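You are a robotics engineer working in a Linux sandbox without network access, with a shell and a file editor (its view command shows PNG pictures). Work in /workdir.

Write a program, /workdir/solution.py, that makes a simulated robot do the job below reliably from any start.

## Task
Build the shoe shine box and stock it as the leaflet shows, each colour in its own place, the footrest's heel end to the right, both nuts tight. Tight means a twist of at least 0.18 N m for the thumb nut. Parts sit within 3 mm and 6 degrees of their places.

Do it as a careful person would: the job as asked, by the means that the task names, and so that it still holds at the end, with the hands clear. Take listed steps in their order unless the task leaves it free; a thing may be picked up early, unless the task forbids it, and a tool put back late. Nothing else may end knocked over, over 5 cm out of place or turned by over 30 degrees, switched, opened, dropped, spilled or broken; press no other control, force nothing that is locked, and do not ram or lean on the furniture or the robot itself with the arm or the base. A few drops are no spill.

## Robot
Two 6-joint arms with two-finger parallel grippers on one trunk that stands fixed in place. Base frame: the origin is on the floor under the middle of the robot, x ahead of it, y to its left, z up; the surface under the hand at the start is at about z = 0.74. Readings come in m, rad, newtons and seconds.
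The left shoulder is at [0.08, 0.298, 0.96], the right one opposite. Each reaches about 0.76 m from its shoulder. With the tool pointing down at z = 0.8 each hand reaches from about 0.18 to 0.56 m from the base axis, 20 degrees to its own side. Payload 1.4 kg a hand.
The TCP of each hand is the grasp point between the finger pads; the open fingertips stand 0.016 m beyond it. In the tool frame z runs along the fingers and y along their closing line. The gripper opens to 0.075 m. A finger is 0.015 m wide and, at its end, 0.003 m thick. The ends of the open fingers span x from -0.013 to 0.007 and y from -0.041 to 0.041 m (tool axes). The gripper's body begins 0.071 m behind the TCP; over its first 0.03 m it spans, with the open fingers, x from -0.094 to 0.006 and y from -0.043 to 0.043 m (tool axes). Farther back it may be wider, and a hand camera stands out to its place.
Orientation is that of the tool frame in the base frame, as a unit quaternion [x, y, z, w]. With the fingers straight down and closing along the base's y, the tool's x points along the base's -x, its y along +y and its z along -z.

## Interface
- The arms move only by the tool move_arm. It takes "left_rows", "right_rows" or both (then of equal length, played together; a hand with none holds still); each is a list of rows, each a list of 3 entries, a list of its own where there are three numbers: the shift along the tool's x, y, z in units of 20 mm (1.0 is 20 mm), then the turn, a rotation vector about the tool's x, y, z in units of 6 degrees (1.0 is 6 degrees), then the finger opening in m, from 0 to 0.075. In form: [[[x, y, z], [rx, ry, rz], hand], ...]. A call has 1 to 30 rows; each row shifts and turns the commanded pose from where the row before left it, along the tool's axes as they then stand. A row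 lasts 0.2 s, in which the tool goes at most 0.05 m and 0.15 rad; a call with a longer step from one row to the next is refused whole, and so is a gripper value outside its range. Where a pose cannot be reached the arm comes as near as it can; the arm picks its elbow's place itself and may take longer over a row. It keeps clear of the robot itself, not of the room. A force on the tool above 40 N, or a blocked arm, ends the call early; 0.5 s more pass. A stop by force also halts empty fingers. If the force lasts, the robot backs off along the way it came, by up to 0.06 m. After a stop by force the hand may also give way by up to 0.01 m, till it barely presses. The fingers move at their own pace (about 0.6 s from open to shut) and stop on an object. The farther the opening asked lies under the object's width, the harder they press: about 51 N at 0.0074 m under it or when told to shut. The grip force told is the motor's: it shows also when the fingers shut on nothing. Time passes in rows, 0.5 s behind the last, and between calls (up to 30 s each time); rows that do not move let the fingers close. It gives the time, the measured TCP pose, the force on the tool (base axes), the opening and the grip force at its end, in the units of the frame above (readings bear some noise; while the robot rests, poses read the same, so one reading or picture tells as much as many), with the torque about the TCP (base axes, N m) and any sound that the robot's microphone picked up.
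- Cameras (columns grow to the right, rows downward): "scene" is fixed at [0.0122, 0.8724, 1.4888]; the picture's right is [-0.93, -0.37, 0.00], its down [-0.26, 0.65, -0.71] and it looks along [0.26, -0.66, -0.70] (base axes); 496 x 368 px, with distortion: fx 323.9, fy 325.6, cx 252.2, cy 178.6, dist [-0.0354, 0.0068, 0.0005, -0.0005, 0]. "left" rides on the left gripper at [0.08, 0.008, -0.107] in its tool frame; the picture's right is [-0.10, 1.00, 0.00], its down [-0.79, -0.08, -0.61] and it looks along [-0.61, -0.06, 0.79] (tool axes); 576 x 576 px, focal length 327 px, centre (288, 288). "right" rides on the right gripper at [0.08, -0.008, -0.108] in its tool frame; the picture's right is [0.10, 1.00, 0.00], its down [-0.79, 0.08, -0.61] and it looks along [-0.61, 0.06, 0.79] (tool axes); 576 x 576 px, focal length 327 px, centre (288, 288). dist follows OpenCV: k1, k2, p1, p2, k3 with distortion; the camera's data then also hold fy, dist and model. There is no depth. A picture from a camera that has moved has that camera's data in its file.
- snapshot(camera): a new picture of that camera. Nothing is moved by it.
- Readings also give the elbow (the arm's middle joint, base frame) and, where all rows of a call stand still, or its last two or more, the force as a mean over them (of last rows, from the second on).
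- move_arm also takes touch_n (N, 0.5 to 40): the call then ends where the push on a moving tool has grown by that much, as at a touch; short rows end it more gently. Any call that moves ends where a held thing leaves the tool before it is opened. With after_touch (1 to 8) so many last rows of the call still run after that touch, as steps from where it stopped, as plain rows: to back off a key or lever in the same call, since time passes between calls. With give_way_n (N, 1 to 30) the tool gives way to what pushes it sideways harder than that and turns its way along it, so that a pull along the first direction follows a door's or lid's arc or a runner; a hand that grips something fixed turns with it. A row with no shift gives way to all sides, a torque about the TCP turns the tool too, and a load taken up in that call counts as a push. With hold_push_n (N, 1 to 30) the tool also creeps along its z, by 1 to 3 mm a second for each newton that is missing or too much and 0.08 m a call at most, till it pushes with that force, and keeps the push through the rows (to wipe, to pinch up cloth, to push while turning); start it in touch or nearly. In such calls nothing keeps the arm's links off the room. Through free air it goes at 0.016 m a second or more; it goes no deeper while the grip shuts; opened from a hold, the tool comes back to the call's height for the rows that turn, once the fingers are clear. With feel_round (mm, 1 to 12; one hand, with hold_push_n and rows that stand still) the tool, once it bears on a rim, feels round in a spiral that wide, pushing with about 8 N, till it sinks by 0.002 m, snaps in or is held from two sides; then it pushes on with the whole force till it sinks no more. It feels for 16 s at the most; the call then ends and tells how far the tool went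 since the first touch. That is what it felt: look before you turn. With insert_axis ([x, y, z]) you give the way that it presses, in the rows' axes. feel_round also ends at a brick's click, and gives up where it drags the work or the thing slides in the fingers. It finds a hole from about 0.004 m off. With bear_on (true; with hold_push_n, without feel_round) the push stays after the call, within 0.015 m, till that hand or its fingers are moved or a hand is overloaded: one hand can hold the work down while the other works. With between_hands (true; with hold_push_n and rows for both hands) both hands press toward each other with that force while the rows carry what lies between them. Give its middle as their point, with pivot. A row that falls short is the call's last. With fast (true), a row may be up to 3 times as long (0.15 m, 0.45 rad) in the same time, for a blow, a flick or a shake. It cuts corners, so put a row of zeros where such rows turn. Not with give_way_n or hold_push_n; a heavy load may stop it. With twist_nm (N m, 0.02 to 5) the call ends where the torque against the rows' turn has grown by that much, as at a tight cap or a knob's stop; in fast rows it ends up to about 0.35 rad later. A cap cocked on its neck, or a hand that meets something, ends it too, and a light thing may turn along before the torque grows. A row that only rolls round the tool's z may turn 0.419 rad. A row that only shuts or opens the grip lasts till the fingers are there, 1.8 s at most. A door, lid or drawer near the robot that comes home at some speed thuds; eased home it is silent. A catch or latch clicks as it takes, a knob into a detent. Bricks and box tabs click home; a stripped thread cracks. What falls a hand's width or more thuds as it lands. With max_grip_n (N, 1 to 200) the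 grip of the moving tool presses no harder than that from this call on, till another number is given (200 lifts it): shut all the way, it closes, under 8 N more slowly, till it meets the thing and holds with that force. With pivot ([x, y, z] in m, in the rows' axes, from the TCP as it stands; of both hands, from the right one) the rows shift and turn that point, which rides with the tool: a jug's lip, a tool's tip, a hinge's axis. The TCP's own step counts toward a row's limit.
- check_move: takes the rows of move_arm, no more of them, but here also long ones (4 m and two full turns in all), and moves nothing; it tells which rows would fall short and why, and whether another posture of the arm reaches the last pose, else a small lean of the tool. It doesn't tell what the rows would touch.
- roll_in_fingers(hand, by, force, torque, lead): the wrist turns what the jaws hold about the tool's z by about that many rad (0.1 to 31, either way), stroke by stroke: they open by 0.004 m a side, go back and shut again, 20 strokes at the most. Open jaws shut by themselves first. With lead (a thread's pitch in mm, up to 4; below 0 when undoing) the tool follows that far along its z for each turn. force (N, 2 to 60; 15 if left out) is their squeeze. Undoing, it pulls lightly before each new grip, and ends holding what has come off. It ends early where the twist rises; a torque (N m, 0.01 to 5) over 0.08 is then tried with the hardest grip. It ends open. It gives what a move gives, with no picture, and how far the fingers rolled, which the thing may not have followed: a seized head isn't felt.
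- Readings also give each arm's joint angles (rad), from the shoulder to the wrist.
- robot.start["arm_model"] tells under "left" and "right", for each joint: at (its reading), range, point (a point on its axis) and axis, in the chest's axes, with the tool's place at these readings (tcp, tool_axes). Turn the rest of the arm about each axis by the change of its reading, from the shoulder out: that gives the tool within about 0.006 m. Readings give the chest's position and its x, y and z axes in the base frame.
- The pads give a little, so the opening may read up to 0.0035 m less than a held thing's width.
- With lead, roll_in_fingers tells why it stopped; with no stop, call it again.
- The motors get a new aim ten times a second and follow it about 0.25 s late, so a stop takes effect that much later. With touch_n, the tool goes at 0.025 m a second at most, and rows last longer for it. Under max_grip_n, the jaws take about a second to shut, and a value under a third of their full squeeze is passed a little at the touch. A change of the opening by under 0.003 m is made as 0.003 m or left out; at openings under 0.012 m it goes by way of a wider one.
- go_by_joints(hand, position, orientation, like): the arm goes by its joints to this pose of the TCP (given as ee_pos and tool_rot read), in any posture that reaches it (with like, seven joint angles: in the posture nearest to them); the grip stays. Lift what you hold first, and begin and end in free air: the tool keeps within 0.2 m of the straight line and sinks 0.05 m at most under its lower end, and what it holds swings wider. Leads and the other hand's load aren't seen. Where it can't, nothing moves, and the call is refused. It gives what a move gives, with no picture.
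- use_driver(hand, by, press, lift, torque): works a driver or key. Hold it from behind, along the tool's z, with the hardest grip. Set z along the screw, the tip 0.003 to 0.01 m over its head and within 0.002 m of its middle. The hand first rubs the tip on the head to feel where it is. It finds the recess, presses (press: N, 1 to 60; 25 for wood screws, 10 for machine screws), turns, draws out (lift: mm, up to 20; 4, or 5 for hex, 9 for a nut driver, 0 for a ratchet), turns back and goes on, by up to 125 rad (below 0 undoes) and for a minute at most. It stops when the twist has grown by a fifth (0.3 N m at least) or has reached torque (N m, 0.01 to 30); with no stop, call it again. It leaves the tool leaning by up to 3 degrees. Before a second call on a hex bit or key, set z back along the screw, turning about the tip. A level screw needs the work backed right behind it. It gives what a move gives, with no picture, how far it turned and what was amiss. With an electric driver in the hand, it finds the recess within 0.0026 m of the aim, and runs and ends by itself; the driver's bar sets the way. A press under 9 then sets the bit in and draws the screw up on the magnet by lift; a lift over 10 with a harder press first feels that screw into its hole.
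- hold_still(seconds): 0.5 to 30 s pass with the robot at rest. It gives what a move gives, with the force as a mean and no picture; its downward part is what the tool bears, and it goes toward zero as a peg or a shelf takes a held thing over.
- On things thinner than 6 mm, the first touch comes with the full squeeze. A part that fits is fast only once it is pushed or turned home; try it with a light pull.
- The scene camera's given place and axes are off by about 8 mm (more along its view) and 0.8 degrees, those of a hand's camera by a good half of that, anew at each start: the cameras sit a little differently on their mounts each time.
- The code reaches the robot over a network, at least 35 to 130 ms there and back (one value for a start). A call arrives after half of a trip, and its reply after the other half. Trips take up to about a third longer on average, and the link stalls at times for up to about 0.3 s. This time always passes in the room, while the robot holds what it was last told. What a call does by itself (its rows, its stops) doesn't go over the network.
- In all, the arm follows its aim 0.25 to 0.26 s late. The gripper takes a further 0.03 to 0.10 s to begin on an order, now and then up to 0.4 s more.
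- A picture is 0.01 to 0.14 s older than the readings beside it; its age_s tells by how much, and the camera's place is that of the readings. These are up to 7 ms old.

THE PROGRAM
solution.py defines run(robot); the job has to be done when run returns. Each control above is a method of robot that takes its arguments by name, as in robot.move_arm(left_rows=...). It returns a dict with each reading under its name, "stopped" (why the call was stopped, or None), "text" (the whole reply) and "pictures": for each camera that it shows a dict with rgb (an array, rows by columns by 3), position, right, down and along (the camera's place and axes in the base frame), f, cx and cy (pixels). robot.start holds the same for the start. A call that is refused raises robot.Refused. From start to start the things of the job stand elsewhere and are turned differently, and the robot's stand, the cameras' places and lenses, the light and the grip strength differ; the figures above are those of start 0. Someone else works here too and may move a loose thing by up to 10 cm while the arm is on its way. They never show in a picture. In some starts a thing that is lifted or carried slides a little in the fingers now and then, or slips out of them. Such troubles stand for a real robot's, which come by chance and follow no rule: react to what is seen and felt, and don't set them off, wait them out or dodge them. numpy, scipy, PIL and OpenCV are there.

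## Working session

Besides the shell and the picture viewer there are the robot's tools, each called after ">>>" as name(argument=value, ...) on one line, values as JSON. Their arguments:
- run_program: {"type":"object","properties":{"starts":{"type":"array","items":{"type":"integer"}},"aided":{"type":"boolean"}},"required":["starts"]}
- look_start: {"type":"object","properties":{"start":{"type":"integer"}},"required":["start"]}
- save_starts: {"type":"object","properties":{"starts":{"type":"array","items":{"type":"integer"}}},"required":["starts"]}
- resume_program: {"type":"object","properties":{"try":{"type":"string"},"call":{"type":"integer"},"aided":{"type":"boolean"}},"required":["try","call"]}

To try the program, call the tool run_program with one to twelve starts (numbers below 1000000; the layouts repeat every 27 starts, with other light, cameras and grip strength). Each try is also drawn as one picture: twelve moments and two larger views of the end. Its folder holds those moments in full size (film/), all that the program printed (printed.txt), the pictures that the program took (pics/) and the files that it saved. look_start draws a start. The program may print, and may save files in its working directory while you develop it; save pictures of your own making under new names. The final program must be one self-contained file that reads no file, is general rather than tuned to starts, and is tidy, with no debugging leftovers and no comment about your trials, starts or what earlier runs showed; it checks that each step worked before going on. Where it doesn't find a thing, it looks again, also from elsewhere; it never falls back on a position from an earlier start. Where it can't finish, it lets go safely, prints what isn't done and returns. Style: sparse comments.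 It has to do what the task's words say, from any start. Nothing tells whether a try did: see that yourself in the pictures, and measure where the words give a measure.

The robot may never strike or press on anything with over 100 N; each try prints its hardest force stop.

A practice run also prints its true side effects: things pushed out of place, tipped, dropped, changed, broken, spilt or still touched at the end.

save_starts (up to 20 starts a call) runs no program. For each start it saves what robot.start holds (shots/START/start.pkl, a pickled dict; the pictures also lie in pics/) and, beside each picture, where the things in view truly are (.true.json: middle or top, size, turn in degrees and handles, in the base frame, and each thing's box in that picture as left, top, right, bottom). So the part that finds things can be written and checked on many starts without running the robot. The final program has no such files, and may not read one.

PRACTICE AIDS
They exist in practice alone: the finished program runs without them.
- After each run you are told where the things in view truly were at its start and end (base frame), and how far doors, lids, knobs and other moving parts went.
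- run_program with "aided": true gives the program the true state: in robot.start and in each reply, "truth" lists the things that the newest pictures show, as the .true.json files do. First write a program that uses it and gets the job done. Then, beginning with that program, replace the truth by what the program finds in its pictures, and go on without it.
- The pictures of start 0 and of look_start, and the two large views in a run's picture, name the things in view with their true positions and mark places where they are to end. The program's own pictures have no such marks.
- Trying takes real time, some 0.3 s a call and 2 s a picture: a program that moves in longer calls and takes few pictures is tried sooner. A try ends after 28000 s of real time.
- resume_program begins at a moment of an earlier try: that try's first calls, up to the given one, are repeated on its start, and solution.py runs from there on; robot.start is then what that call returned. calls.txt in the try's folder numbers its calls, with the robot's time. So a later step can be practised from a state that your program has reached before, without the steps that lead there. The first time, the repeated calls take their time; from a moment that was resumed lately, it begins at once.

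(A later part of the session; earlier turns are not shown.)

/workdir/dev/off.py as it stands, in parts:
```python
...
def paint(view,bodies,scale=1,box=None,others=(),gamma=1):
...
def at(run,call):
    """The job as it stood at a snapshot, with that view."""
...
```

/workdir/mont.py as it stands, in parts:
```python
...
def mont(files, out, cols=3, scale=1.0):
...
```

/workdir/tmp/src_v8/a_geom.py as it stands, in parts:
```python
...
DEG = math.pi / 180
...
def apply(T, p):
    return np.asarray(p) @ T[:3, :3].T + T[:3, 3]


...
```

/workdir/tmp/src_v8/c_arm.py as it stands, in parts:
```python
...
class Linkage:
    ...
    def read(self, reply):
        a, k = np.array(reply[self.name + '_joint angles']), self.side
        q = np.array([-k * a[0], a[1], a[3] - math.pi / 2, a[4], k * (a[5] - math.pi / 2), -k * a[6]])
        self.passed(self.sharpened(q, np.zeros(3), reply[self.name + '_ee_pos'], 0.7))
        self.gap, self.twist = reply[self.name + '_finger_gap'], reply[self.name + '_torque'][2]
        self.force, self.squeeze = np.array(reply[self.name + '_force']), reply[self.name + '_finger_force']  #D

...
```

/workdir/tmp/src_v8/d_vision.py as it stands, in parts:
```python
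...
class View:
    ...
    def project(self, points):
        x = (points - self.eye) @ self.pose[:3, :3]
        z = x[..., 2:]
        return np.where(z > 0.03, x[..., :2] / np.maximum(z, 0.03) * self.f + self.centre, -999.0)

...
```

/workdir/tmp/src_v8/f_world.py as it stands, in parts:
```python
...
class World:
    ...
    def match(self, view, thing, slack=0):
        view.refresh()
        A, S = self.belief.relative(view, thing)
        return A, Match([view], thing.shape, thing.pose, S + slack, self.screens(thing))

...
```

>>> run_program(starts=[108,112,113,116,118,119,121,122,123,126,128,139])

```text
start 108: the program ran to its end; ended at 1821 s after 847 calls; force stops 0; side effects: none; picture: runs/035_start108/film.png
truly, at the start (base frame, m): shine box middle [0.364, 0.207, 0.76], turned -73.0 degrees; long divider middle [0.256, 0.623, 0.761], turned -164.0 degrees; short divider middle [0.196, 0.559, 0.761], turned -74.0 degrees; upright middle [0.311, 0.54, 0.814], turned -74.0 degrees; short divider middle [0.34, 0.6, 0.761], turned -74.0 degrees; upright middle [0.392, 0.563, 0.814], turned -74.0 degrees; footrest middle [0.303, 0.454, 0.767], turned 16.0 degrees; cream jar middle [0.354, -0.172, 0.767], turned -118.0 degrees; cream jar middle [0.368, -0.241, 0.767], turned -68.0 degrees; cream jar middle [0.316, -0.082, 0.767], turned -162.0 degrees; dauber middle [0.291, -0.201, 0.785], turned 102.0 degrees; dauber middle [0.271, -0.103, 0.785], turned 102.0 degrees; shine brush middle [0.473, -0.117, 0.768], turned 40.0 degrees; shine brush middle [0.452, -0.206, 0.768], turned 12.0 degrees; shine brush middle [0.4, -0.023, 0.768], turned 2.0 degrees; lace box middle [0.737, -0.082, 0.772], turned -75.0 degrees
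truly, at the end (base frame, m): shine box middle [0.357, 0.192, 0.76], turned -95.0 degrees; short divider middle [0.382, 0.144, 0.765], turned -95.0 degrees; upright middle [0.342, 0.039, 0.82], turned -97.0 degrees; short divider middle [0.391, 0.233, 0.765], turned -95.0 degrees; upright middle [0.371, 0.344, 0.819], turned -97.0 degrees; footrest middle [0.358, 0.191, 0.875], turned -95.0 degrees; cream jar middle [0.302, 0.272, 0.785], turned 132.0 degrees; cream jar middle [0.296, 0.223, 0.785], turned -117.0 degrees; cream jar middle [0.292, 0.172, 0.785], turned -12.0 degrees; cream jar middle [0.287, 0.123, 0.785], turned 89.0 degrees; dauber middle [0.305, 0.316, 0.791], turned 113.0 degrees; dauber middle [0.283, 0.08, 0.791], turned 83.0 degrees; shine brush middle [0.364, 0.279, 0.773], turned 85.0 degrees; shine brush middle [0.357, 0.193, 0.773], turned 85.0 degrees; shine brush middle [0.348, 0.104, 0.773], turned -96.0 degrees; lace box middle [0.425, 0.275, 0.781], turned 84.0 degrees
The box is built and stocked, and both nuts are tight.
847 calls 4267s

start 112: the program ran to its end; ended at 1687 s after 814 calls; force stops 0; side effects: none; picture: runs/035_start112/film.png
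truly, at the start (base frame, m): shine box middle [0.567, 0.048, 0.76], turned -86.0 degrees; long divider middle [0.512, 0.472, 0.761], turned 179.0 degrees; short divider middle [0.436, 0.428, 0.761], turned -91.0 degrees; upright middle [0.54, 0.377, 0.814], turned -91.0 degrees; short divider middle [0.586, 0.426, 0.761], turned -91.0 degrees; upright middle [0.625, 0.375, 0.814], turned -91.0 degrees; footrest middle [0.509, 0.297, 0.767], turned -1.0 degrees; cream jar middle [0.428, -0.324, 0.767], turned -131.0 degrees; cream jar middle [0.443, -0.186, 0.767], turned -8.0 degrees; cream jar middle [0.426, -0.394, 0.767], turned -81.0 degrees; cream jar middle [0.429, -0.254, 0.767], turned -56.0 degrees; dauber middle [0.36, -0.338, 0.785], turned 89.0 degrees; dauber middle [0.375, -0.173, 0.783], turned 108.0 degrees; shine brush middle [0.517, -0.291, 0.768], turned -1.0 degrees; shine brush middle [0.516, -0.379, 0.768], turned -1.0 degrees; shine brush middle [0.574, -0.215, 0.768], turned 1.0 degrees
truly, at the end (base frame, m): shine box middle [0.398, 0.036, 0.76], turned -89.0 degrees; long divider middle [0.427, 0.036, 0.765], turned 91.0 degrees; short divider middle [0.428, -0.008, 0.765], turned -89.0 degrees; upright middle [0.4, -0.117, 0.819], turned 90.0 degrees; short divider middle [0.426, 0.081, 0.765], turned -89.0 degrees; upright middle [0.395, 0.189, 0.819], turned -90.0 degrees; footrest middle [0.398, 0.035, 0.875], turned -89.0 degrees; cream jar middle [0.334, 0.111, 0.785], turned 171.0 degrees; cream jar middle [0.334, 0.06, 0.785], turned 84.0 degrees; cream jar middle [0.335, 0.01, 0.785], turned -139.0 degrees; cream jar middle [0.336, -0.04, 0.785], turned 6.0 degrees; dauber middle [0.333, 0.154, 0.791], turned 121.0 degrees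; dauber middle [0.336, -0.084, 0.791], turned 110.0 degrees; shine brush middle [0.395, 0.125, 0.773], turned 91.0 degrees; shine brush middle [0.396, 0.035, 0.773], turned 91.0 degrees; shine brush middle [0.398, -0.053, 0.773], turned 91.0 degrees
The box is built and stocked, and both nuts are tight.
814 calls 4004s

start 113: the program ran to its end; ended at 1566 s after 736 calls; force stops 0; side effects: none; picture: runs/035_start113/film.png
truly, at the start (base frame, m): shine box middle [0.482, -0.023, 0.76], turned -81.0 degrees; long divider middle [0.379, 0.417, 0.761], turned -169.0 degrees; short divider middle [0.314, 0.359, 0.761], turned -79.0 degrees; upright middle [0.426, 0.329, 0.814], turned -79.0 degrees; short divider middle [0.461, 0.387, 0.761], turned -79.0 degrees; upright middle [0.51, 0.345, 0.814], turned -79.0 degrees; footrest middle [0.412, 0.245, 0.767], turned 11.0 degrees; cream jar middle [0.421, -0.396, 0.767], turned -123.0 degrees; cream jar middle [0.404, -0.257, 0.767], turned -98.0 degrees; cream jar middle [0.43, -0.465, 0.767], turned -73.0 degrees; cream jar middle [0.413, -0.327, 0.767], turned -48.0 degrees; dauber middle [0.357, -0.419, 0.785], turned 97.0 degrees; dauber middle [0.348, -0.259, 0.783], turned -133.0 degrees; shine brush middle [0.594, -0.334, 0.768], turned -106.0 degrees; shine brush middle [0.516, -0.437, 0.768], turned 7.0 degrees; shine brush middle [0.494, -0.263, 0.768], turned 7.0 degrees
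truly, at the end (base frame, m): shine box middle [0.369, -0.001, 0.76], turned -91.0 degrees; long divider middle [0.399, -0.001, 0.765], turned 89.0 degrees; short divider middle [0.399, -0.046, 0.765], turned -91.0 degrees; upright middle [0.367, -0.154, 0.819], turned -91.0 degrees; short divider middle [0.399, 0.043, 0.765], turned -91.0 degrees; upright middle [0.371, 0.152, 0.819], turned -92.0 degrees; footrest middle [0.369, -0.001, 0.875], turned -90.0 degrees; cream jar middle [0.307, 0.076, 0.785], turned 168.0 degrees; cream jar middle [0.306, 0.025, 0.785], turned -17.0 degrees; cream jar middle [0.306, -0.025, 0.785], turned 8.0 degrees; cream jar middle [0.306, -0.075, 0.785], turned -118.0 degrees; dauber middle [0.307, 0.119, 0.791], turned 28.0 degrees; dauber middle [0.305, -0.119, 0.791], turned -142.0 degrees; shine brush middle [0.37, 0.088, 0.773], turned 89.0 degrees; shine brush middle [0.368, -0.002, 0.773], turned 89.0 degrees; shine brush middle [0.368, -0.091, 0.773], turned 89.0 degrees
The box is built and stocked, and both nuts are tight.
736 calls 3785s

start 116: the program ran to its end; ended at 1844 s after 847 calls; force stops 0; side effects: none; picture: runs/035_start116/film.png
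truly, at the start (base frame, m): shine box middle [0.481, 0.002, 0.76], turned -8.0 degrees; long divider middle [0.584, 0.408, 0.761], turned 172.0 degrees; short divider middle [0.504, 0.374, 0.761], turned -98.0 degrees; upright middle [0.601, 0.31, 0.814], turned -98.0 degrees; short divider middle [0.652, 0.353, 0.761], turned -98.0 degrees; upright middle [0.685, 0.298, 0.814], turned -98.0 degrees; footrest middle [0.56, 0.235, 0.767], turned -8.0 degrees; cream jar middle [0.349, -0.383, 0.767], turned -142.0 degrees; cream jar middle [0.379, -0.247, 0.767], turned -117.0 degrees; cream jar middle [0.335, -0.452, 0.767], turned -92.0 degrees; cream jar middle [0.35, -0.312, 0.767], turned 128.0 degrees; dauber middle [0.281, -0.384, 0.785], turned 78.0 degrees; dauber middle [0.304, -0.245, 0.783], turned -147.0 degrees; shine brush middle [0.444, -0.368, 0.768], turned -12.0 degrees; shine brush middle [0.425, -0.454, 0.768], turned -12.0 degrees; shine brush middle [0.463, -0.282, 0.768], turned -12.0 degrees
truly, at the end (base frame, m): shine box middle [0.397, -0.019, 0.76], turned -92.0 degrees; long divider middle [0.427, -0.02, 0.765], turned 88.0 degrees; short divider middle [0.426, -0.065, 0.765], turned -92.0 degrees; upright middle [0.392, -0.172, 0.82], turned -93.0 degrees; short divider middle [0.429, 0.024, 0.765], turned -92.0 degrees; upright middle [0.402, 0.134, 0.82], turned -93.0 degrees; footrest middle [0.398, -0.019, 0.875], turned -92.0 degrees; cream jar middle [0.337, 0.059, 0.785], turned 166.0 degrees; cream jar middle [0.335, 0.008, 0.785], turned -169.0 degrees; cream jar middle [0.333, -0.042, 0.785], turned -144.0 degrees; cream jar middle [0.332, -0.091, 0.785], turned 77.0 degrees; dauber middle [0.338, 0.103, 0.791],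 turned -4.0 degrees; dauber middle [0.33, -0.136, 0.791], turned -138.0 degrees; shine brush middle [0.399, 0.071, 0.773], turned 86.0 degrees; shine brush middle [0.396, -0.02, 0.773], turned 88.0 degrees; shine brush middle [0.394, -0.107, 0.773], turned 88.0 degrees
The box is built and stocked, and both nuts are tight.
847 calls 4358s

start 118: the program ran to its end; ended at 1351 s after 734 calls; force stops 0; side effects: none; picture: runs/035_start118/film.png
truly, at the start (base frame, m): shine box middle [0.419, 0.004, 0.76], turned -3.0 degrees; long divider middle [0.506, 0.442, 0.761], turned 170.0 degrees; short divider middle [0.425, 0.41, 0.761], turned -100.0 degrees; upright middle [0.52, 0.343, 0.814], turned -100.0 degrees; short divider middle [0.573, 0.385, 0.761], turned -100.0 degrees; upright middle [0.604, 0.329, 0.814], turned -100.0 degrees; footrest middle [0.477, 0.269, 0.767], turned -10.0 degrees; cream jar middle [0.273, -0.339, 0.767], turned -143.0 degrees; cream jar middle [0.304, -0.203, 0.767], turned -118.0 degrees; cream jar middle [0.258, -0.407, 0.767], turned -93.0 degrees; cream jar middle [0.269, -0.26, 0.767], turned 81.0 degrees; dauber middle [0.204, -0.339, 0.785], turned 77.0 degrees; dauber middle [0.217, -0.216, 0.783], turned -150.0 degrees; shine brush middle [0.391, -0.325, 0.768], turned 52.0 degrees; shine brush middle [0.348, -0.41, 0.768], turned -13.0 degrees; shine brush middle [0.387, -0.239, 0.768], turned -13.0 degrees
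truly, at the end (base frame, m): shine box middle [0.379, 0.028, 0.76], turned -89.0 degrees; long divider middle [0.409, 0.029, 0.765], turned 91.0 degrees; short divider middle [0.409, -0.015, 0.765], turned -89.0 degrees; upright middle [0.52, 0.342, 0.814], turned -100.0 degrees; short divider middle [0.408, 0.073, 0.765], turned -89.0 degrees; upright middle [0.604, 0.328, 0.814], turned -99.0 degrees; footrest middle [0.477, 0.268, 0.767], turned -10.0 degrees; cream jar middle [0.315, 0.102, 0.785], turned 139.0 degrees; cream jar middle [0.316, 0.052, 0.785], turned -166.0 degrees; cream jar middle [0.317, 0.002, 0.785], turned -141.0 degrees; cream jar middle [0.318, -0.048, 0.785], turned 123.0 degrees; dauber middle [0.204, -0.339, 0.785], turned 77.0 degrees; dauber middle [0.217, -0.216, 0.783], turned -150.0 degrees; shine brush middle [0.377, 0.118, 0.773], turned 91.0 degrees; shine brush middle [0.38, 0.028, 0.773], turned 91.0 degrees; shine brush middle [0.38, -0.06, 0.773], turned 91.0 degrees
Stopped: fitting the black dauber failed again and again.
Not done: black dauber, natural dauber, upright, upright, footrest, nut, nut.
734 calls 2492s

start 119: the program ran to its end; ended at 1820 s after 882 calls; force stops 0; side effects: none; picture: runs/035_start119/film.png
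truly, at the start (base frame, m): shine box middle [0.465, 0.189, 0.76], turned -78.0 degrees; long divider middle [0.326, 0.599, 0.761], turned -163.0 degrees; short divider middle [0.268, 0.534, 0.761], turned -73.0 degrees; upright middle [0.383, 0.517, 0.814], turned -73.0 degrees; short divider middle [0.411, 0.578, 0.761], turned -73.0 degrees; upright middle [0.464, 0.542, 0.814], turned -73.0 degrees; footrest middle [0.378, 0.432, 0.767], turned 17.0 degrees; cream jar middle [0.442, -0.191, 0.767], turned -117.0 degrees; cream jar middle [0.374, -0.064, 0.767], turned -171.0 degrees; cream jar middle [0.457, -0.259, 0.767], turned -67.0 degrees; cream jar middle [0.427, -0.122, 0.767], turned -42.0 degrees; dauber middle [0.38, -0.22, 0.785], turned 103.0 degrees; dauber middle [0.358, -0.122, 0.785], turned 103.0 degrees; shine brush middle [0.521, -0.137, 0.768], turned 13.0 degrees; shine brush middle [0.54, -0.223, 0.768], turned 13.0 degrees; shine brush middle [0.502, -0.051, 0.768], turned 13.0 degrees
truly, at the end (base frame, m): shine box middle [0.362, 0.159, 0.76], turned -91.0 degrees; long divider middle [0.391, 0.159, 0.765], turned 89.0 degrees; short divider middle [0.391, 0.114, 0.765], turned -91.0 degrees; short divider middle [0.393, 0.203, 0.765], turned -92.0 degrees; upright middle [0.366, 0.312, 0.819], turned -92.0 degrees; footrest middle [0.362, 0.16, 0.875], turned -91.0 degrees; cream jar middle [0.302, 0.237, 0.785], turned -74.0 degrees; cream jar middle [0.299, 0.186, 0.785], turned 53.0 degrees; cream jar middle [0.299, 0.136, 0.785], turned 6.0 degrees; cream jar middle [0.297, 0.085, 0.785], turned -119.0 degrees; dauber middle [0.302, 0.28, 0.791], turned 87.0 degrees; dauber middle [0.296, 0.042, 0.791], turned 116.0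 degrees; shine brush middle [0.363, 0.247, 0.773], turned 88.0 degrees; shine brush middle [0.362, 0.159, 0.773], turned 89.0 degrees; lace box middle [0.423, 0.248, 0.781], turned -92.0 degrees; wipes box middle [0.42, 0.068, 0.781], turned 89.0 degrees
The box is built and stocked, and both nuts are tight.
882 calls 4120s

start 121: the program ran to its end; ended at 2291 s after 1042 calls; force stops 0; side effects: none; picture: runs/035_start121/film.png
truly, at the start (base frame, m): shine box middle [0.464, -0.005, 0.76], turned -91.0 degrees; long divider middle [0.334, 0.413, 0.761], turned -171.0 degrees; short divider middle [0.267, 0.358, 0.761], turned -81.0 degrees; upright middle [0.378, 0.324, 0.814], turned -81.0 degrees; short divider middle [0.415, 0.38, 0.761], turned -81.0 degrees; upright middle [0.462, 0.336, 0.814], turned -81.0 degrees; footrest middle [0.36, 0.24, 0.767], turned 9.0 degrees; cream jar middle [0.355, -0.391, 0.767], turned -125.0 degrees; cream jar middle [0.307, -0.243, 0.767], turned -18.0 degrees; cream jar middle [0.361, -0.46, 0.767], turned -75.0 degrees; cream jar middle [0.348, -0.321, 0.767], turned -50.0 degrees; dauber middle [0.289, -0.412, 0.785], turned 95.0 degrees; dauber middle [0.287, -0.348, 0.783], turned 166.0 degrees; shine brush middle [0.44, -0.348, 0.768], turned 5.0 degrees; shine brush middle [0.448, -0.435, 0.768], turned 5.0 degrees; shine brush middle [0.432, -0.26, 0.768], turned 5.0 degrees
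truly, at the end (base frame, m): shine box middle [0.389, -0.014, 0.76], turned -92.0 degrees; long divider middle [0.419, -0.015, 0.765], turned 88.0 degrees; short divider middle [0.421, 0.029, 0.765], turned -92.0 degrees; upright middle [0.385, -0.167, 0.82], turned -93.0 degrees; short divider middle [0.418, -0.06, 0.765], turned -92.0 degrees; upright middle [0.394, 0.139, 0.82], turned -93.0 degrees; footrest middle [0.39, -0.015, 0.875], turned -91.0 degrees; cream jar middle [0.33, 0.064, 0.785], turned -134.0 degrees; cream jar middle [0.327, 0.013, 0.785], turned -87.0 degrees; cream jar middle [0.326, -0.038, 0.785], turned -145.0 degrees; cream jar middle [0.324, -0.087, 0.785], turned -118.0 degrees; dauber middle [0.331, 0.106, 0.791], turned 24.0 degrees; dauber middle [0.322, -0.131, 0.791], turned 157.0 degrees; shine brush middle [0.392, 0.075, 0.773], turned 89.0 degrees; shine brush middle [0.389, -0.014, 0.773], turned 88.0 degrees; shine brush middle [0.386, -0.103, 0.773], turned 88.0 degrees
The box is built and stocked, and both nuts are tight.
1042 calls 5745s

start 122: the program ran to its end; ended at 1719 s after 787 calls; force stops 0; side effects: none; picture: runs/035_start122/film.png
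truly, at the start (base frame, m): shine box middle [0.595, -0.071, 0.76], turned -96.0 degrees; long divider middle [0.55, 0.397, 0.761], turned -176.0 degrees; short divider middle [0.478, 0.348, 0.761], turned -86.0 degrees; upright middle [0.586, 0.304, 0.814], turned -86.0 degrees; short divider middle [0.628, 0.357, 0.761], turned -86.0 degrees; upright middle [0.671, 0.31, 0.814], turned -86.0 degrees; footrest middle [0.547, 0.21, 0.767], turned 2.0 degrees; cream jar middle [0.444, -0.425, 0.767], turned -133.0 degrees; cream jar middle [0.452, -0.285, 0.767], turned -108.0 degrees; cream jar middle [0.44, -0.495, 0.767], turned -83.0 degrees; cream jar middle [0.448, -0.355, 0.767], turned -58.0 degrees; dauber middle [0.376, -0.436, 0.785], turned 87.0 degrees; dauber middle [0.382, -0.336, 0.785], turned 87.0 degrees; shine brush middle [0.535, -0.395, 0.768], turned -3.0 degrees; shine brush middle [0.53, -0.483, 0.768], turned -3.0 degrees; shine brush middle [0.54, -0.307, 0.768], turned -3.0 degrees
truly, at the end (base frame, m): shine box middle [0.416, -0.018, 0.76], turned -89.0 degrees; long divider middle [0.447, -0.017, 0.765], turned 91.0 degrees; short divider middle [0.448, -0.062, 0.765], turned -89.0 degrees; upright middle [0.42, -0.171, 0.819], turned -90.0 degrees; short divider middle [0.446, 0.027, 0.765], turned -89.0 degrees; upright middle [0.412, 0.135, 0.819], turned -90.0 degrees; footrest middle [0.417, -0.019, 0.875], turned -89.0 degrees; cream jar middle [0.352, 0.056, 0.785], turned -162.0 degrees; cream jar middle [0.353, 0.006, 0.785], turned -167.0 degrees; cream jar middle [0.355, -0.044, 0.785], turned -142.0 degrees; cream jar middle [0.356, -0.094, 0.785], turned 3.0 degrees; dauber middle [0.35, 0.1, 0.791], turned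 88.0 degrees; dauber middle [0.356, -0.139, 0.791], turned 118.0 degrees; shine brush middle [0.413, 0.072, 0.773], turned 91.0 degrees; shine brush middle [0.416, -0.017, 0.773], turned 91.0 degrees; shine brush middle [0.417, -0.107, 0.773], turned 91.0 degrees
The box is built and stocked, and both nuts are tight.
787 calls 4030s

start 123: the program ran to its end; ended at 1741 s after 815 calls; force stops 0; side effects: none; picture: runs/035_start123/film.png
truly, at the start (base frame, m): shine box middle [0.481, -0.014, 0.76], turned 166.0 degrees; long divider middle [0.524, 0.428, 0.761], turned 178.0 degrees; short divider middle [0.447, 0.385, 0.761], turned -92.0 degrees; upright middle [0.55, 0.332, 0.814], turned -92.0 degrees; short divider middle [0.597, 0.38, 0.761], turned -92.0 degrees; upright middle [0.635, 0.329, 0.814], turned -92.0 degrees; footrest middle [0.518, 0.253, 0.767], turned -2.0 degrees; cream jar middle [0.381, -0.375, 0.767], turned -136.0 degrees; cream jar middle [0.394, -0.236, 0.767], turned -111.0 degrees; cream jar middle [0.374, -0.445, 0.767], turned -86.0 degrees; cream jar middle [0.387, -0.306, 0.767], turned -61.0 degrees; dauber middle [0.312, -0.384, 0.785], turned 84.0 degrees; dauber middle [0.323, -0.308, 0.783], turned -150.0 degrees; shine brush middle [0.531, -0.349, 0.768], turned -144.0 degrees; shine brush middle [0.464, -0.437, 0.768], turned -6.0 degrees; shine brush middle [0.481, -0.262, 0.768], turned -6.0 degrees
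truly, at the end (base frame, m): shine box middle [0.38, 0.001, 0.76], turned -91.0 degrees; short divider middle [0.409, -0.045, 0.765], turned -91.0 degrees; upright middle [0.376, -0.152, 0.82], turned -93.0 degrees; short divider middle [0.411, 0.045, 0.765], turned -91.0 degrees; upright middle [0.384, 0.154, 0.819], turned -92.0 degrees; footrest middle [0.381, 0.0, 0.875], turned -91.0 degrees; cream jar middle [0.32, 0.077, 0.785], turned -164.0 degrees; cream jar middle [0.319, 0.028, 0.785], turned -168.0 degrees; cream jar middle [0.317, -0.022, 0.785], turned -144.0 degrees; cream jar middle [0.316, -0.072, 0.785], turned 32.0 degrees; dauber middle [0.321, 0.122, 0.791], turned -93.0 degrees; shine brush middle [0.381, 0.089, 0.773], turned -91.0 degrees; shine brush middle [0.38, 0.001, 0.773], turned 89.0 degrees; shine brush middle [0.377, -0.088, 0.773], turned 89.0 degrees; lace box middle [0.444, 0.087, 0.781], turned -91.0 degrees; wipes box middle [0.438, -0.09, 0.781], turned 89.0 degrees
The box is built and stocked, and both nuts are tight.
815 calls 4076s

start 126: the program ran to its end; ended at 2191 s after 1050 calls; force stops 0; side effects: none; picture: runs/035_start126/film.png
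truly, at the start (base frame, m): shine box middle [0.42, 0.033, 0.76], turned -175.0 degrees; long divider middle [0.437, 0.406, 0.761], turned 175.0 degrees; short divider middle [0.358, 0.368, 0.761], turned -95.0 degrees; upright middle [0.458, 0.309, 0.814], turned -95.0 degrees; short divider middle [0.508, 0.355, 0.761], turned -95.0 degrees; upright middle [0.593, 0.379, 0.812], turned 177.0 degrees; footrest middle [0.421, 0.232, 0.767], turned -5.0 degrees; cream jar middle [0.357, -0.419, 0.767], turned -130.0 degrees; cream jar middle [0.357, -0.279, 0.767], turned -105.0 degrees; cream jar middle [0.356, -0.489, 0.767], turned -80.0 degrees; cream jar middle [0.357, -0.349, 0.767], turned -55.0 degrees; dauber middle [0.29, -0.434, 0.785], turned 90.0 degrees; dauber middle [0.288, -0.283, 0.783], turned -24.0 degrees; shine brush middle [0.446, -0.385, 0.768], turned 0.0 degrees; shine brush middle [0.445, -0.473, 0.768], turned 0.0 degrees; shine brush middle [0.446, -0.297, 0.768], turned 0.0 degrees
truly, at the end (base frame, m): shine box middle [0.383, 0.005, 0.76], turned -90.0 degrees; short divider middle [0.413, 0.049, 0.765], turned -90.0 degrees; upright middle [0.384, -0.148, 0.819], turned 89.0 degrees; short divider middle [0.414, -0.039, 0.765], turned -90.0 degrees; upright middle [0.383, 0.158, 0.819], turned 89.0 degrees; footrest middle [0.383, 0.004, 0.875], turned -89.0 degrees; cream jar middle [0.32, 0.08, 0.785], turned 173.0 degrees; cream jar middle [0.321, 0.03, 0.785], turned -162.0 degrees; cream jar middle [0.321, -0.02, 0.785], turned -138.0 degrees; cream jar middle [0.321, -0.071, 0.785], turned -112.0 degrees; dauber middle [0.319, 0.124, 0.791], turned 62.0 degrees; dauber middle [0.321, -0.114, 0.791], turned -81.0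 degrees; shine brush middle [0.382, 0.093, 0.773], turned 91.0 degrees; shine brush middle [0.385, 0.006, 0.773], turned 91.0 degrees; shine brush middle [0.384, -0.084, 0.773], turned 90.0 degrees; lace box middle [0.444, 0.093, 0.781], turned 91.0 degrees
The box is built and stocked, and both nuts are tight.
1050 calls 5274s

start 128: the program ran to its end; ended at 1841 s after 829 calls; force stops 0; side effects: none; picture: runs/035_start128/film.png
truly, at the start (base frame, m): shine box middle [0.563, 0.105, 0.76], turned -72.0 degrees; long divider middle [0.44, 0.529, 0.761], turned -169.0 degrees; short divider middle [0.375, 0.47, 0.761], turned -79.0 degrees; upright middle [0.488, 0.441, 0.814], turned -79.0 degrees; short divider middle [0.522, 0.499, 0.761], turned -79.0 degrees; upright middle [0.571, 0.458, 0.814], turned -79.0 degrees; footrest middle [0.474, 0.357, 0.767], turned 11.0 degrees; cream jar middle [0.546, -0.296, 0.767], turned -118.0 degrees; cream jar middle [0.474, -0.161, 0.767], turned 46.0 degrees; cream jar middle [0.56, -0.365, 0.767], turned -68.0 degrees; cream jar middle [0.532, -0.228, 0.767], turned -43.0 degrees; dauber middle [0.483, -0.324, 0.785], turned 102.0 degrees; dauber middle [0.459, -0.265, 0.783], turned 53.0 degrees; shine brush middle [0.626, -0.244, 0.768], turned 12.0 degrees; shine brush middle [0.644, -0.33, 0.768], turned 12.0 degrees; shine brush middle [0.608, -0.158, 0.768], turned 12.0 degrees
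truly, at the end (base frame, m): shine box middle [0.441, 0.049, 0.76], turned -92.0 degrees; long divider middle [0.471, 0.048, 0.765], turned 88.0 degrees; short divider middle [0.469, 0.003, 0.765], turned -92.0 degrees; upright middle [0.436, -0.104, 0.819], turned -93.0 degrees; short divider middle [0.473, 0.092, 0.765], turned -92.0 degrees; upright middle [0.447, 0.202, 0.819], turned -93.0 degrees; footrest middle [0.441, 0.048, 0.875], turned -92.0 degrees; cream jar middle [0.382, 0.127, 0.785], turned -57.0 degrees; cream jar middle [0.38, 0.077, 0.785], turned -27.0 degrees; cream jar middle [0.377, 0.027, 0.785], turned 143.0 degrees; cream jar middle [0.376, -0.024, 0.785], turned -177.0 degrees; dauber middle [0.382, 0.17, 0.791], turned 119.0 degrees; dauber middle [0.374, -0.068, 0.791], turned 159.0 degrees; shine brush middle [0.445, 0.138, 0.773], turned 88.0 degrees; shine brush middle [0.441, 0.049, 0.773], turned 87.0 degrees; shine brush middle [0.438, -0.04, 0.773], turned 88.0 degrees
The box is built and stocked, and both nuts are tight.
829 calls 4347s

start 139: the program ran to its end; ended at 2041 s after 984 calls; force stops 0; side effects: none; picture: runs/035_start139/film.png
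truly, at the start (base frame, m): shine box middle [0.567, 0.048, 0.76], turned -86.0 degrees; long divider middle [0.512, 0.472, 0.761], turned 179.0 degrees; short divider middle [0.436, 0.428, 0.761], turned -91.0 degrees; upright middle [0.54, 0.377, 0.814], turned -91.0 degrees; short divider middle [0.586, 0.426, 0.761], turned -91.0 degrees; upright middle [0.625, 0.375, 0.814], turned -91.0 degrees; footrest middle [0.509, 0.297, 0.767], turned -1.0 degrees; cream jar middle [0.428, -0.324, 0.767], turned -131.0 degrees; cream jar middle [0.443, -0.186, 0.767], turned -8.0 degrees; cream jar middle [0.426, -0.394, 0.767], turned -81.0 degrees; cream jar middle [0.429, -0.254, 0.767], turned -56.0 degrees; dauber middle [0.36, -0.338, 0.785], turned 89.0 degrees; dauber middle [0.375, -0.173, 0.783], turned 108.0 degrees; shine brush middle [0.517, -0.291, 0.768], turned -1.0 degrees; shine brush middle [0.516, -0.379, 0.768], turned -1.0 degrees; shine brush middle [0.574, -0.215, 0.768], turned 1.0 degrees
truly, at the end (base frame, m): shine box middle [0.4, 0.029, 0.76], turned -89.0 degrees; long divider middle [0.429, 0.029, 0.765], turned 91.0 degrees; short divider middle [0.43, -0.016, 0.765], turned -89.0 degrees; upright middle [0.402, -0.124, 0.82], turned 90.0 degrees; short divider middle [0.429, 0.073, 0.765], turned -89.0 degrees; upright middle [0.397, 0.182, 0.819], turned -90.0 degrees; footrest middle [0.4, 0.03, 0.875], turned -89.0 degrees; cream jar middle [0.336, 0.104, 0.785], turned 171.0 degrees; cream jar middle [0.336, 0.053, 0.785], turned 83.0 degrees; cream jar middle [0.338, 0.003, 0.785], turned 10.0 degrees; cream jar middle [0.337, -0.048, 0.785], turned -114.0 degrees; dauber middle [0.335, 0.147, 0.791], turned -180.0 degrees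; dauber middle [0.338, -0.091, 0.791], turned 20.0 degrees; shine brush middle [0.397, 0.118, 0.773], turned 91.0 degrees; shine brush middle [0.399, 0.029, 0.773], turned 90.0 degrees; shine brush middle [0.401, -0.059, 0.773], turned 91.0 degrees
The box is built and stocked, and both nuts are tight.
984 calls 4515s
```

```bash
cd /workdir; grep -h -E "PUSH|PLAN|TROUBLE|said|RESULT" runs/035_start118/log.txt | cut -c1-170 | sed -n '28,60p'; for s in 108 112 113 116 119 121 122 123 126 128 139; do echo == $s; grep -h -E "TROUBLE" runs/035_start$s/log.txt | cut -c1-150; done
```

```text
[386] TROUBLE fitting the black dauber the black dauber is not where it was
[399] PLAN black dauber 2.1 right [ 0.7  0.7 69.9] 24.0 7.0 (0, 0) False False
[402] TROUBLE fitting the black dauber the black dauber is not where it was
[414] PLAN black dauber 2.1 right [-0.3 -0.9 69.9] 24.0 7.0 (0, 0) False False
[417] TROUBLE fitting the black dauber the black dauber is not where it was
[429] PLAN black dauber 2.1 right [ 0.9 -0.3 69.9] 24.0 7.0 (0, 0) False False
[432] TROUBLE fitting the black dauber the black dauber is not where it was
[444] PLAN black dauber 2.1 right [-0.3 -0.9 69.9] 24.0 7.0 (0, 0) False False
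[447] TROUBLE fitting the black dauber the black dauber is not where it was
[459] PLAN black dauber 2.1 right [ 0.9 -0.3 69.9] 24.0 7.0 (0, 0) False False
[462] TROUBLE fitting the black dauber the black dauber is not where it was
[474] PLAN black dauber 2.2 right [-0.3 -0.9 69.9] 24.0 7.0 (0, 0) False False
[477] TROUBLE fitting the black dauber the black dauber is not where it was
[490] PLAN black dauber 2.2 right [ 0.9  0.3 69.9] 24.0 7.0 (0, 0) False False
[493] TROUBLE fitting the black dauber the black dauber is not where it was
[505] PLAN black dauber 2.1 right [ 0.3  0.9 69.9] 24.0 7.0 (0, 0) False False
[508] TROUBLE fitting the black dauber the black dauber is not where it was
[520] PLAN black dauber 2.1 right [ 0.9  0.3 69.9] 24.0 7.0 (0, 0) False False
[523] TROUBLE fitting the black dauber the black dauber is not where it was
[534] PLAN black dauber 2.1 right [-0.7  0.7 69.9] 24.0 7.0 (0, 0) False False
[537] TROUBLE fitting the black dauber the black dauber is not where it was
[549] PLAN black dauber 2.2 right [ 0.9  0.3 69.9] 24.0 7.0 (0, 0) False False
[552] TROUBLE fitting the black dauber the black dauber is not where it was
[564] PLAN black dauber 2.1 right [-0.3 -0.9 69.9] 24.0 7.0 (0, 0) False False
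[567] TROUBLE fitting the black dauber the black dauber is not where it was
[578] PLAN black dauber 2.2 right [ 0.9  0.3 69.9] 24.0 7.0 (0, 0) False False
[581] TROUBLE fitting the black dauber the black dauber is not where it was
[594] PLAN black dauber 2.1 right [ 0.7  0.7 69.9] 24.0 7.0 (0, 0) False False
[597] TROUBLE fitting the black dauber the black dauber is not where it was
[610] PLAN black dauber 2.1 right [ 0.9  0.3 69.9] 24.0 7.0 (0, 0) False False
[613] TROUBLE fitting the black dauber the black dauber is not where it was
[624] PLAN black dauber 2.2 right [ 0.9  0.3 69.9] 24.0 7.0 (0, 0) False False
[627] TROUBLE fitting the black dauber the black dauber is not where it was
== 108
[358] TROUBLE fitting the flask the left arm was stopped: stopped in row 5 (left hand): the held thing left the tool; the commanded pose is now the me
== 112
== 113
== 116
[264] TROUBLE fitting the blue carton the blue carton was missed
[282] TROUBLE fitting the blue carton the blue carton was missed
[408] TROUBLE fitting the black jar the black jar has shifted in the fingers
== 119
[345] TROUBLE fitting the flask the flask is not where it was
== 121
[94] TROUBLE fitting the short divider the short divider cannot be put in as it is held
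[516] TROUBLE fitting the upright the upright has shifted in the fingers
[523] TROUBLE fitting the upright the upright has shifted in the fingers
[670] TROUBLE fitting the footrest the footrest does not go in
[768] TROUBLE fitting the footrest the footrest does not go in
== 122
[198] TROUBLE fitting the brown brush the brown brush is not where it was
== 123
[271] TROUBLE fitting the flask the flask is not where it was
== 126
[397] TROUBLE fitting the black jar the black jar has shifted in the fingers
[672] TROUBLE fitting the upright the upright does not go in
== 128
== 139
[448] TROUBLE fitting the green carton the green carton was missed
[466] TROUBLE fitting the green carton the green carton was missed
[486] TROUBLE fitting the green carton the right arm was stopped: stopped in row 8 (right hand): the held thing left the tool; the commanded pose is n
```

View /workdir/runs/035_start118/film.png

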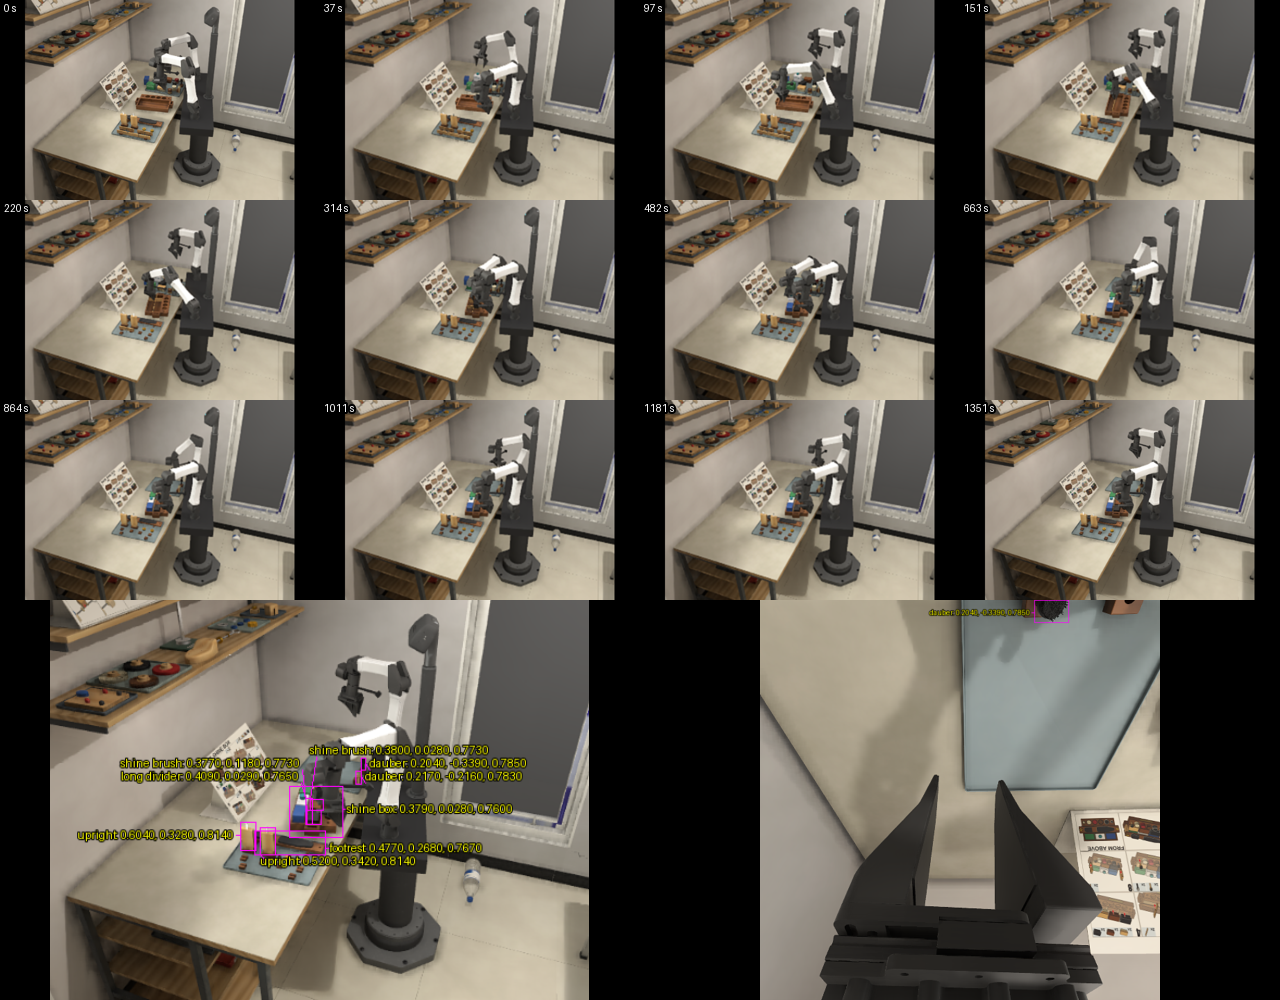

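```bash
cd /workdir && export OMP_NUM_THREADS=1 OPENBLAS_NUM_THREADS=1; grep -v glide runs/035_start118/log.txt | grep -E "^\[(38[4-6]|39[0-9]|40[0-2]|417|432)\]" | cut -c1-170; grep -n -A48 "    def track" src/f_world.py; sed -n 1,63p dev/off.py | grep -A12 "^def at"
```

```text
[386] track right stock tray q 0.08 n 39 s 1 [-0.4  0.2 -0.2  0.5  1.1 -0.5]
[386] TROUBLE fitting the black dauber the black dauber is not where it was
[392] track right box q 0.81 n 113 s 0 [-0.1  0.4  0.1  0.4  0.2  0.2]
[392] track right stock tray q 0.31 n 154 s 3 [ 0.4 -0.5  0.  -0.5 -0.9 -1.2]
[395] track right stock tray q 0.34 n 79 s 10 [-1.3 -0.9 -0.2 -2.1  2.1 -1.9]
[397] track right box q 0.86 n 212 s 1 [-0.5  0.4 -0.1  0.1  0.5  0.5]
[397] track right stock tray q 0.54 n 76 s 0 [ 0.  -0.1  0.1 -0.1 -0.2 -0.4]
[399] track right box q 0.84 n 204 s 1 [ 0.4 -0.6 -0.2 -0.9 -0.4 -0.9]
[399] track right stock tray q 0.32 n 98 s 3 [-0.1 -0.7  0.  -0.6 -0.  -0.7]
[399] find black dauber 0.67 q 0.55 n 82 tint 0.88 m 0.44 [ 206.9 -336.4  749. ] [ 0. -0.  1.] 0.0
[399] find black dauber 0.63 q 0.57 n 80 tint 0.88 m 0.47 [ 207.  -335.8  749. ] [ 0. -0.  1.] -58.3
[399] find black dauber 0.53 q 0.35 n 61 tint 0.76 m 0.15 [ 208.9 -319.5  739.7] [-0.  -0.2  1. ] 73.7
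[399] find black dauber 0.51 q 0.32 n 95 tint 0.77 m 0.14 [ 208.7 -363.3  749.7] [-0.   0.4  0.9] 45.9
[399] find black dauber 0.50 q 0.30 n 82 tint 0.48 m 0.09 [ 172.6 -379.5  816.5] [-0.2  0.1 -1. ] -129.8
[399] find black dauber 0.49 q 0.29 n 84 tint 0.48 m 0.08 [ 156.8 -346.5  758.9] [ 0.8 -0.   0.6] 64.4
[399] find black dauber 0.48 q 0.29 n 161 tint 0.69 m 0.11 [ 229.5 -316.8  760.7] [-0.4 -0.4  0.9] -9.0
[399] find black dauber 0.47 q 0.37 n 62 tint 0.84 m 0.18 [ 205.1 -330.6  743.2] [ 0.  -0.1  1. ] -10.3
[399] find black dauber 0.47 q 0.25 n 51 tint 0.74 m 0.07 [ 165.7 -360.5  749.4] [-0.2 -1.   0. ] 89.3
[399] find black dauber 0.46 q 0.08 n 53 tint 0.92 m 0.01 [  86.4 -363.6  755.8] [ 1.  -0.2 -0.1] -10.8
[399] find black dauber 0.45 q 0.21 n 69 tint 0.90 m 0.06 [ 151.4 -447.2  753.2] [-0.  1. -0.] 103.1
[399] find black dauber 0.45 q 0.50 n 46 tint 0.20 m 0.13 [ 148.4 -441.3  816.4] [ 0.1 -0.  -1. ] 149.0
[399] find black dauber 0.44 q 0.42 n 59 tint 0.91 m 0.23 [ 164.6 -423.7  741.1] [-0.1  0.   1. ] 134.0
[399] find black dauber 0.44 q 0.37 n 27 tint 0.85 m 0.15 [ 160.4 -382.9  754. ] [ 0.1 -0.1  1. ] -126.8
[399] find black dauber 0.44 q 0.31 n 90 tint 0.85 m 0.12 [ 168.1 -382.3  829.8] [-0.2  0.1 -1. ] -143.2
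[399] find black dauber 0.44 q 0.08 n 87 tint 0.95 m 0.01 [ 111.  -375.5  756.4] [-1. -0. -0.] -171.2
[399] find black dauber 0.44 q 0.16 n 55 tint 0.96 m 0.03 [ 169.  -372.3  749.4] [-1.   0.1  0.1] 11.7
[399] saved seek399 1479s cpu 74s
[399] RECHECK natural dauber 0.75 0.73 n 64 [ 0.2 -0.6 -0.1 -9.5 -4.1  0. ]
[399] PLAN black dauber 2.1 right [ 0.7  0.7 69.9] 24.0 7.0 (0, 0) False False
[402] track right stock tray q 0.27 n 34 s 6 [-0.7 -0.5 -0.7 -1.3  1.3  2.2]
[402] track right box q 0.88 n 43 s 7 [-2.   1.  -0.3  1.   2.4  2.4]
[402] TROUBLE fitting the black dauber the black dauber is not where it was
[417] track right stock tray q 0.09 n 46 s 3 [-0.2  0.9  0.2  1.4  0.1 -0.5]
[417] TROUBLE fitting the black dauber the black dauber is not where it was
[432] track right stock tray q 0.23 n 33 s 5 [ 0.2  1.   0.5  1.6 -1.1  1.2]
[432] track right box q 0.87 n 40 s 3 [ 0.1 -0.6 -0.7 -1.   1.  -1.1]
[432] TROUBLE fitting the black dauber the black dauber is not where it was
159:    def track(self, view, thing, least=0.55, slack=None):
160-        """Fit a thing in a picture and learn from it; None where too little of it is in view."""
161-        A, match = self.match(view, thing)
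162-        if not match.enough:
163-            return None
164-        for extra, bar in () if slack is None else ((slack, least + 0.05), (slack + thing.doubt(8, 0, 0, 1), 0.72)):
165-            if match.quality < least + 0.2 or match.surprise > 16:
166-                wider = self.match(view, thing, extra)[1]
167-                if wider.quality > max(bar, match.quality + 0.03 - 0.003 * match.surprise):
168-                    self.loosen(thing, extra)
169-                    match = wider
170-        log('track', view.arm.name, thing.name, f'q {match.quality:.2f} n {match.count:.0f} s {match.surprise:.0f}', match.nudge * 1e3)
171-        if match.quality < least or match.surprise > 45:
172-            return False
173-        keep = np.eye(6)
174-        if thing in self.parts:
175-            # The size of a small thing in the picture tells little of its distance.
176-            ray = np.r_[apply(thing.pose, thing.shape.middle) - view.eye, 0, 0, 0]
177-            ray *= norm(ray) / view.f / thing.shape.reach * (2 if thing.holder else 1)
178-            keep -= np.outer(match.H @ ray, ray) / (1 + ray @ match.H @ ray)
179-        self.belief.absorb(A, keep @ match.H, keep @ match.g)
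180-        view.refresh()
181-        return True
182-
183-    def touch(self, thing, base, point):
184-        """Learn that the thing's underside rests on this point of the base."""
185-        point, size, H = apply(base.pose, point), len(self.belief.P), np.diag([0, 0, 1 / 0.0003, 0, 0, 0]) ** 2
186-        self.belief.absorb(thing.sway(point, size) - base.sway(point, size), H, H[2] * apply(inv(thing.pose), point)[2])
187-
188-    def refit(self, view, thing, starts, S, handicap=lambda pose: 0):
189-        """Move the thing to where it fits best near one of the starts, if that is clearly better than where it is."""
190-        stay = self.match(view, thing)[1]
191-        if stay.quality > 0.85 or not stay.enough:
192-            return False
193-
194-        def beats(fit):
195-            gain = 0.12 if thing.kind in DIVIDERS else 0.07 + 0.6 / math.sqrt(fit.count + 1)
196-            return fit.quality - handicap(fit.pose) > max(0.5, stay.quality + gain) and fit.count > 0.4 * stay.count
197-
198-        fits = [Match([view], thing.shape, T, S, self.screens(thing)) for T in starts]
199-        fits = [m for m in fits if beats(m) and not self.collides(thing, m.pose)]
200-        if fits:
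201-            best = max(fits, key=lambda m: m.quality * m.count / (m.count + 8) - handicap(m.pose))
202-            log('REFIT', thing.name, f'q {stay.quality:.2f} -> {best.quality:.2f}', offset(best.pose, thing.pose) * 1e3)
203-            self.put(thing, best.pose, S * 0.2, thing.parent)
204-        return bool(fits)
205-
206-    def ground(self, xy):
207-        on_tray = [np.all(np.abs(apply(inv(t.pose), (*xy, TABLE))[:2]) < t.shape.hi[:2]) for t in self.trays if t.local is not None]
def at(run,call):
    """The job as it stood at a snapshot, with that view."""
    d=sorted(glob.glob('/workdir/runs/'+run+'*'))[0]; job=restore(d+'/box.pk'); f=open(d+'/states.pk','rb')
    while True:
        c,name,arms,things,P=pickle.load(f)
        if c>=call: break
    job.belief.P=P; all_=job.arms+job.things
    for a,r in zip(job.arms,arms): a.q,a.slack,a.errors,a.gap,a.opening=r; a.held=None; a.aim=a.q
    for t,(n,col,loc,par,seat) in zip(job.things,things):
        t.name,t.colour,t.local,t.parent,t.seat=n,col,loc,None if par is None else all_[par],seat
        if par is not None and par<2: all_[par].held=t
        if isinstance(t,Part): g=Part(t.kind); t.holds=[t.local]; t.unsure=False; t.usual,t.spare,t.shape,t.weight=g.usual,g.spare,g.shape,g.weight
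    arm=job.left if name=='left' else job.right
```

```bash
cd /workdir && export OMP_NUM_THREADS=1 OPENBLAS_NUM_THREADS=1; cat > tmp/r4.py <<'E'
exec(open('/workdir/dev/off.py').read())
ims=[]
for c in (386,402,417):
    job,v=at('035_start118',c)[:2]; p=[p for p in job.parts if p.name=='black dauber'][0]
    m=job.match(v,p)[1]; print(c,m.count,m.quality,m.enough, v.arm.angles/DEG, v.project(np.array([apply(p.pose,p.shape.middle)])))
    ims.append(paint(v,[(p.shape,p.pose)],1))
mont(ims,'/workdir/tmp/a.png',3,.85)
E
python3 tmp/r4.py; grep -n -B2 -A6 "enough" src/d_vision.py | head -60
```

```text
386 8.08 0.717650587756689 False [ -2.25  -5.66  51.23  51.37  -3.56 -35.53] [[294.08 221.21]]
402 0.0 0.0 False [-16.57   0.89  45.57  54.04   1.66  -3.67] [[292.5  224.52]]
417 3.37 0.47896390946089806 False [ -3.2   -2.02  48.99  51.64  -4.69 -23.48] [[295.34 222.62]]
236-        if best:
237-            _, self.quality, self.count, self.surprise, self.nudge, self.H, self.g = best
238:        self.pose, self.enough = nudged(pose, self.nudge), self.count >= min(25, 0.15 * shape.edges[:, 13].sum())
239-
240-    def _outlines(self, d):
241-        pose = nudged(self.start, d)
242-        found = (Outline(v, self.shape, pose, self.others(v)) for v in self.views)
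243-        return [o for o in found if o.count > 3]
244-
```

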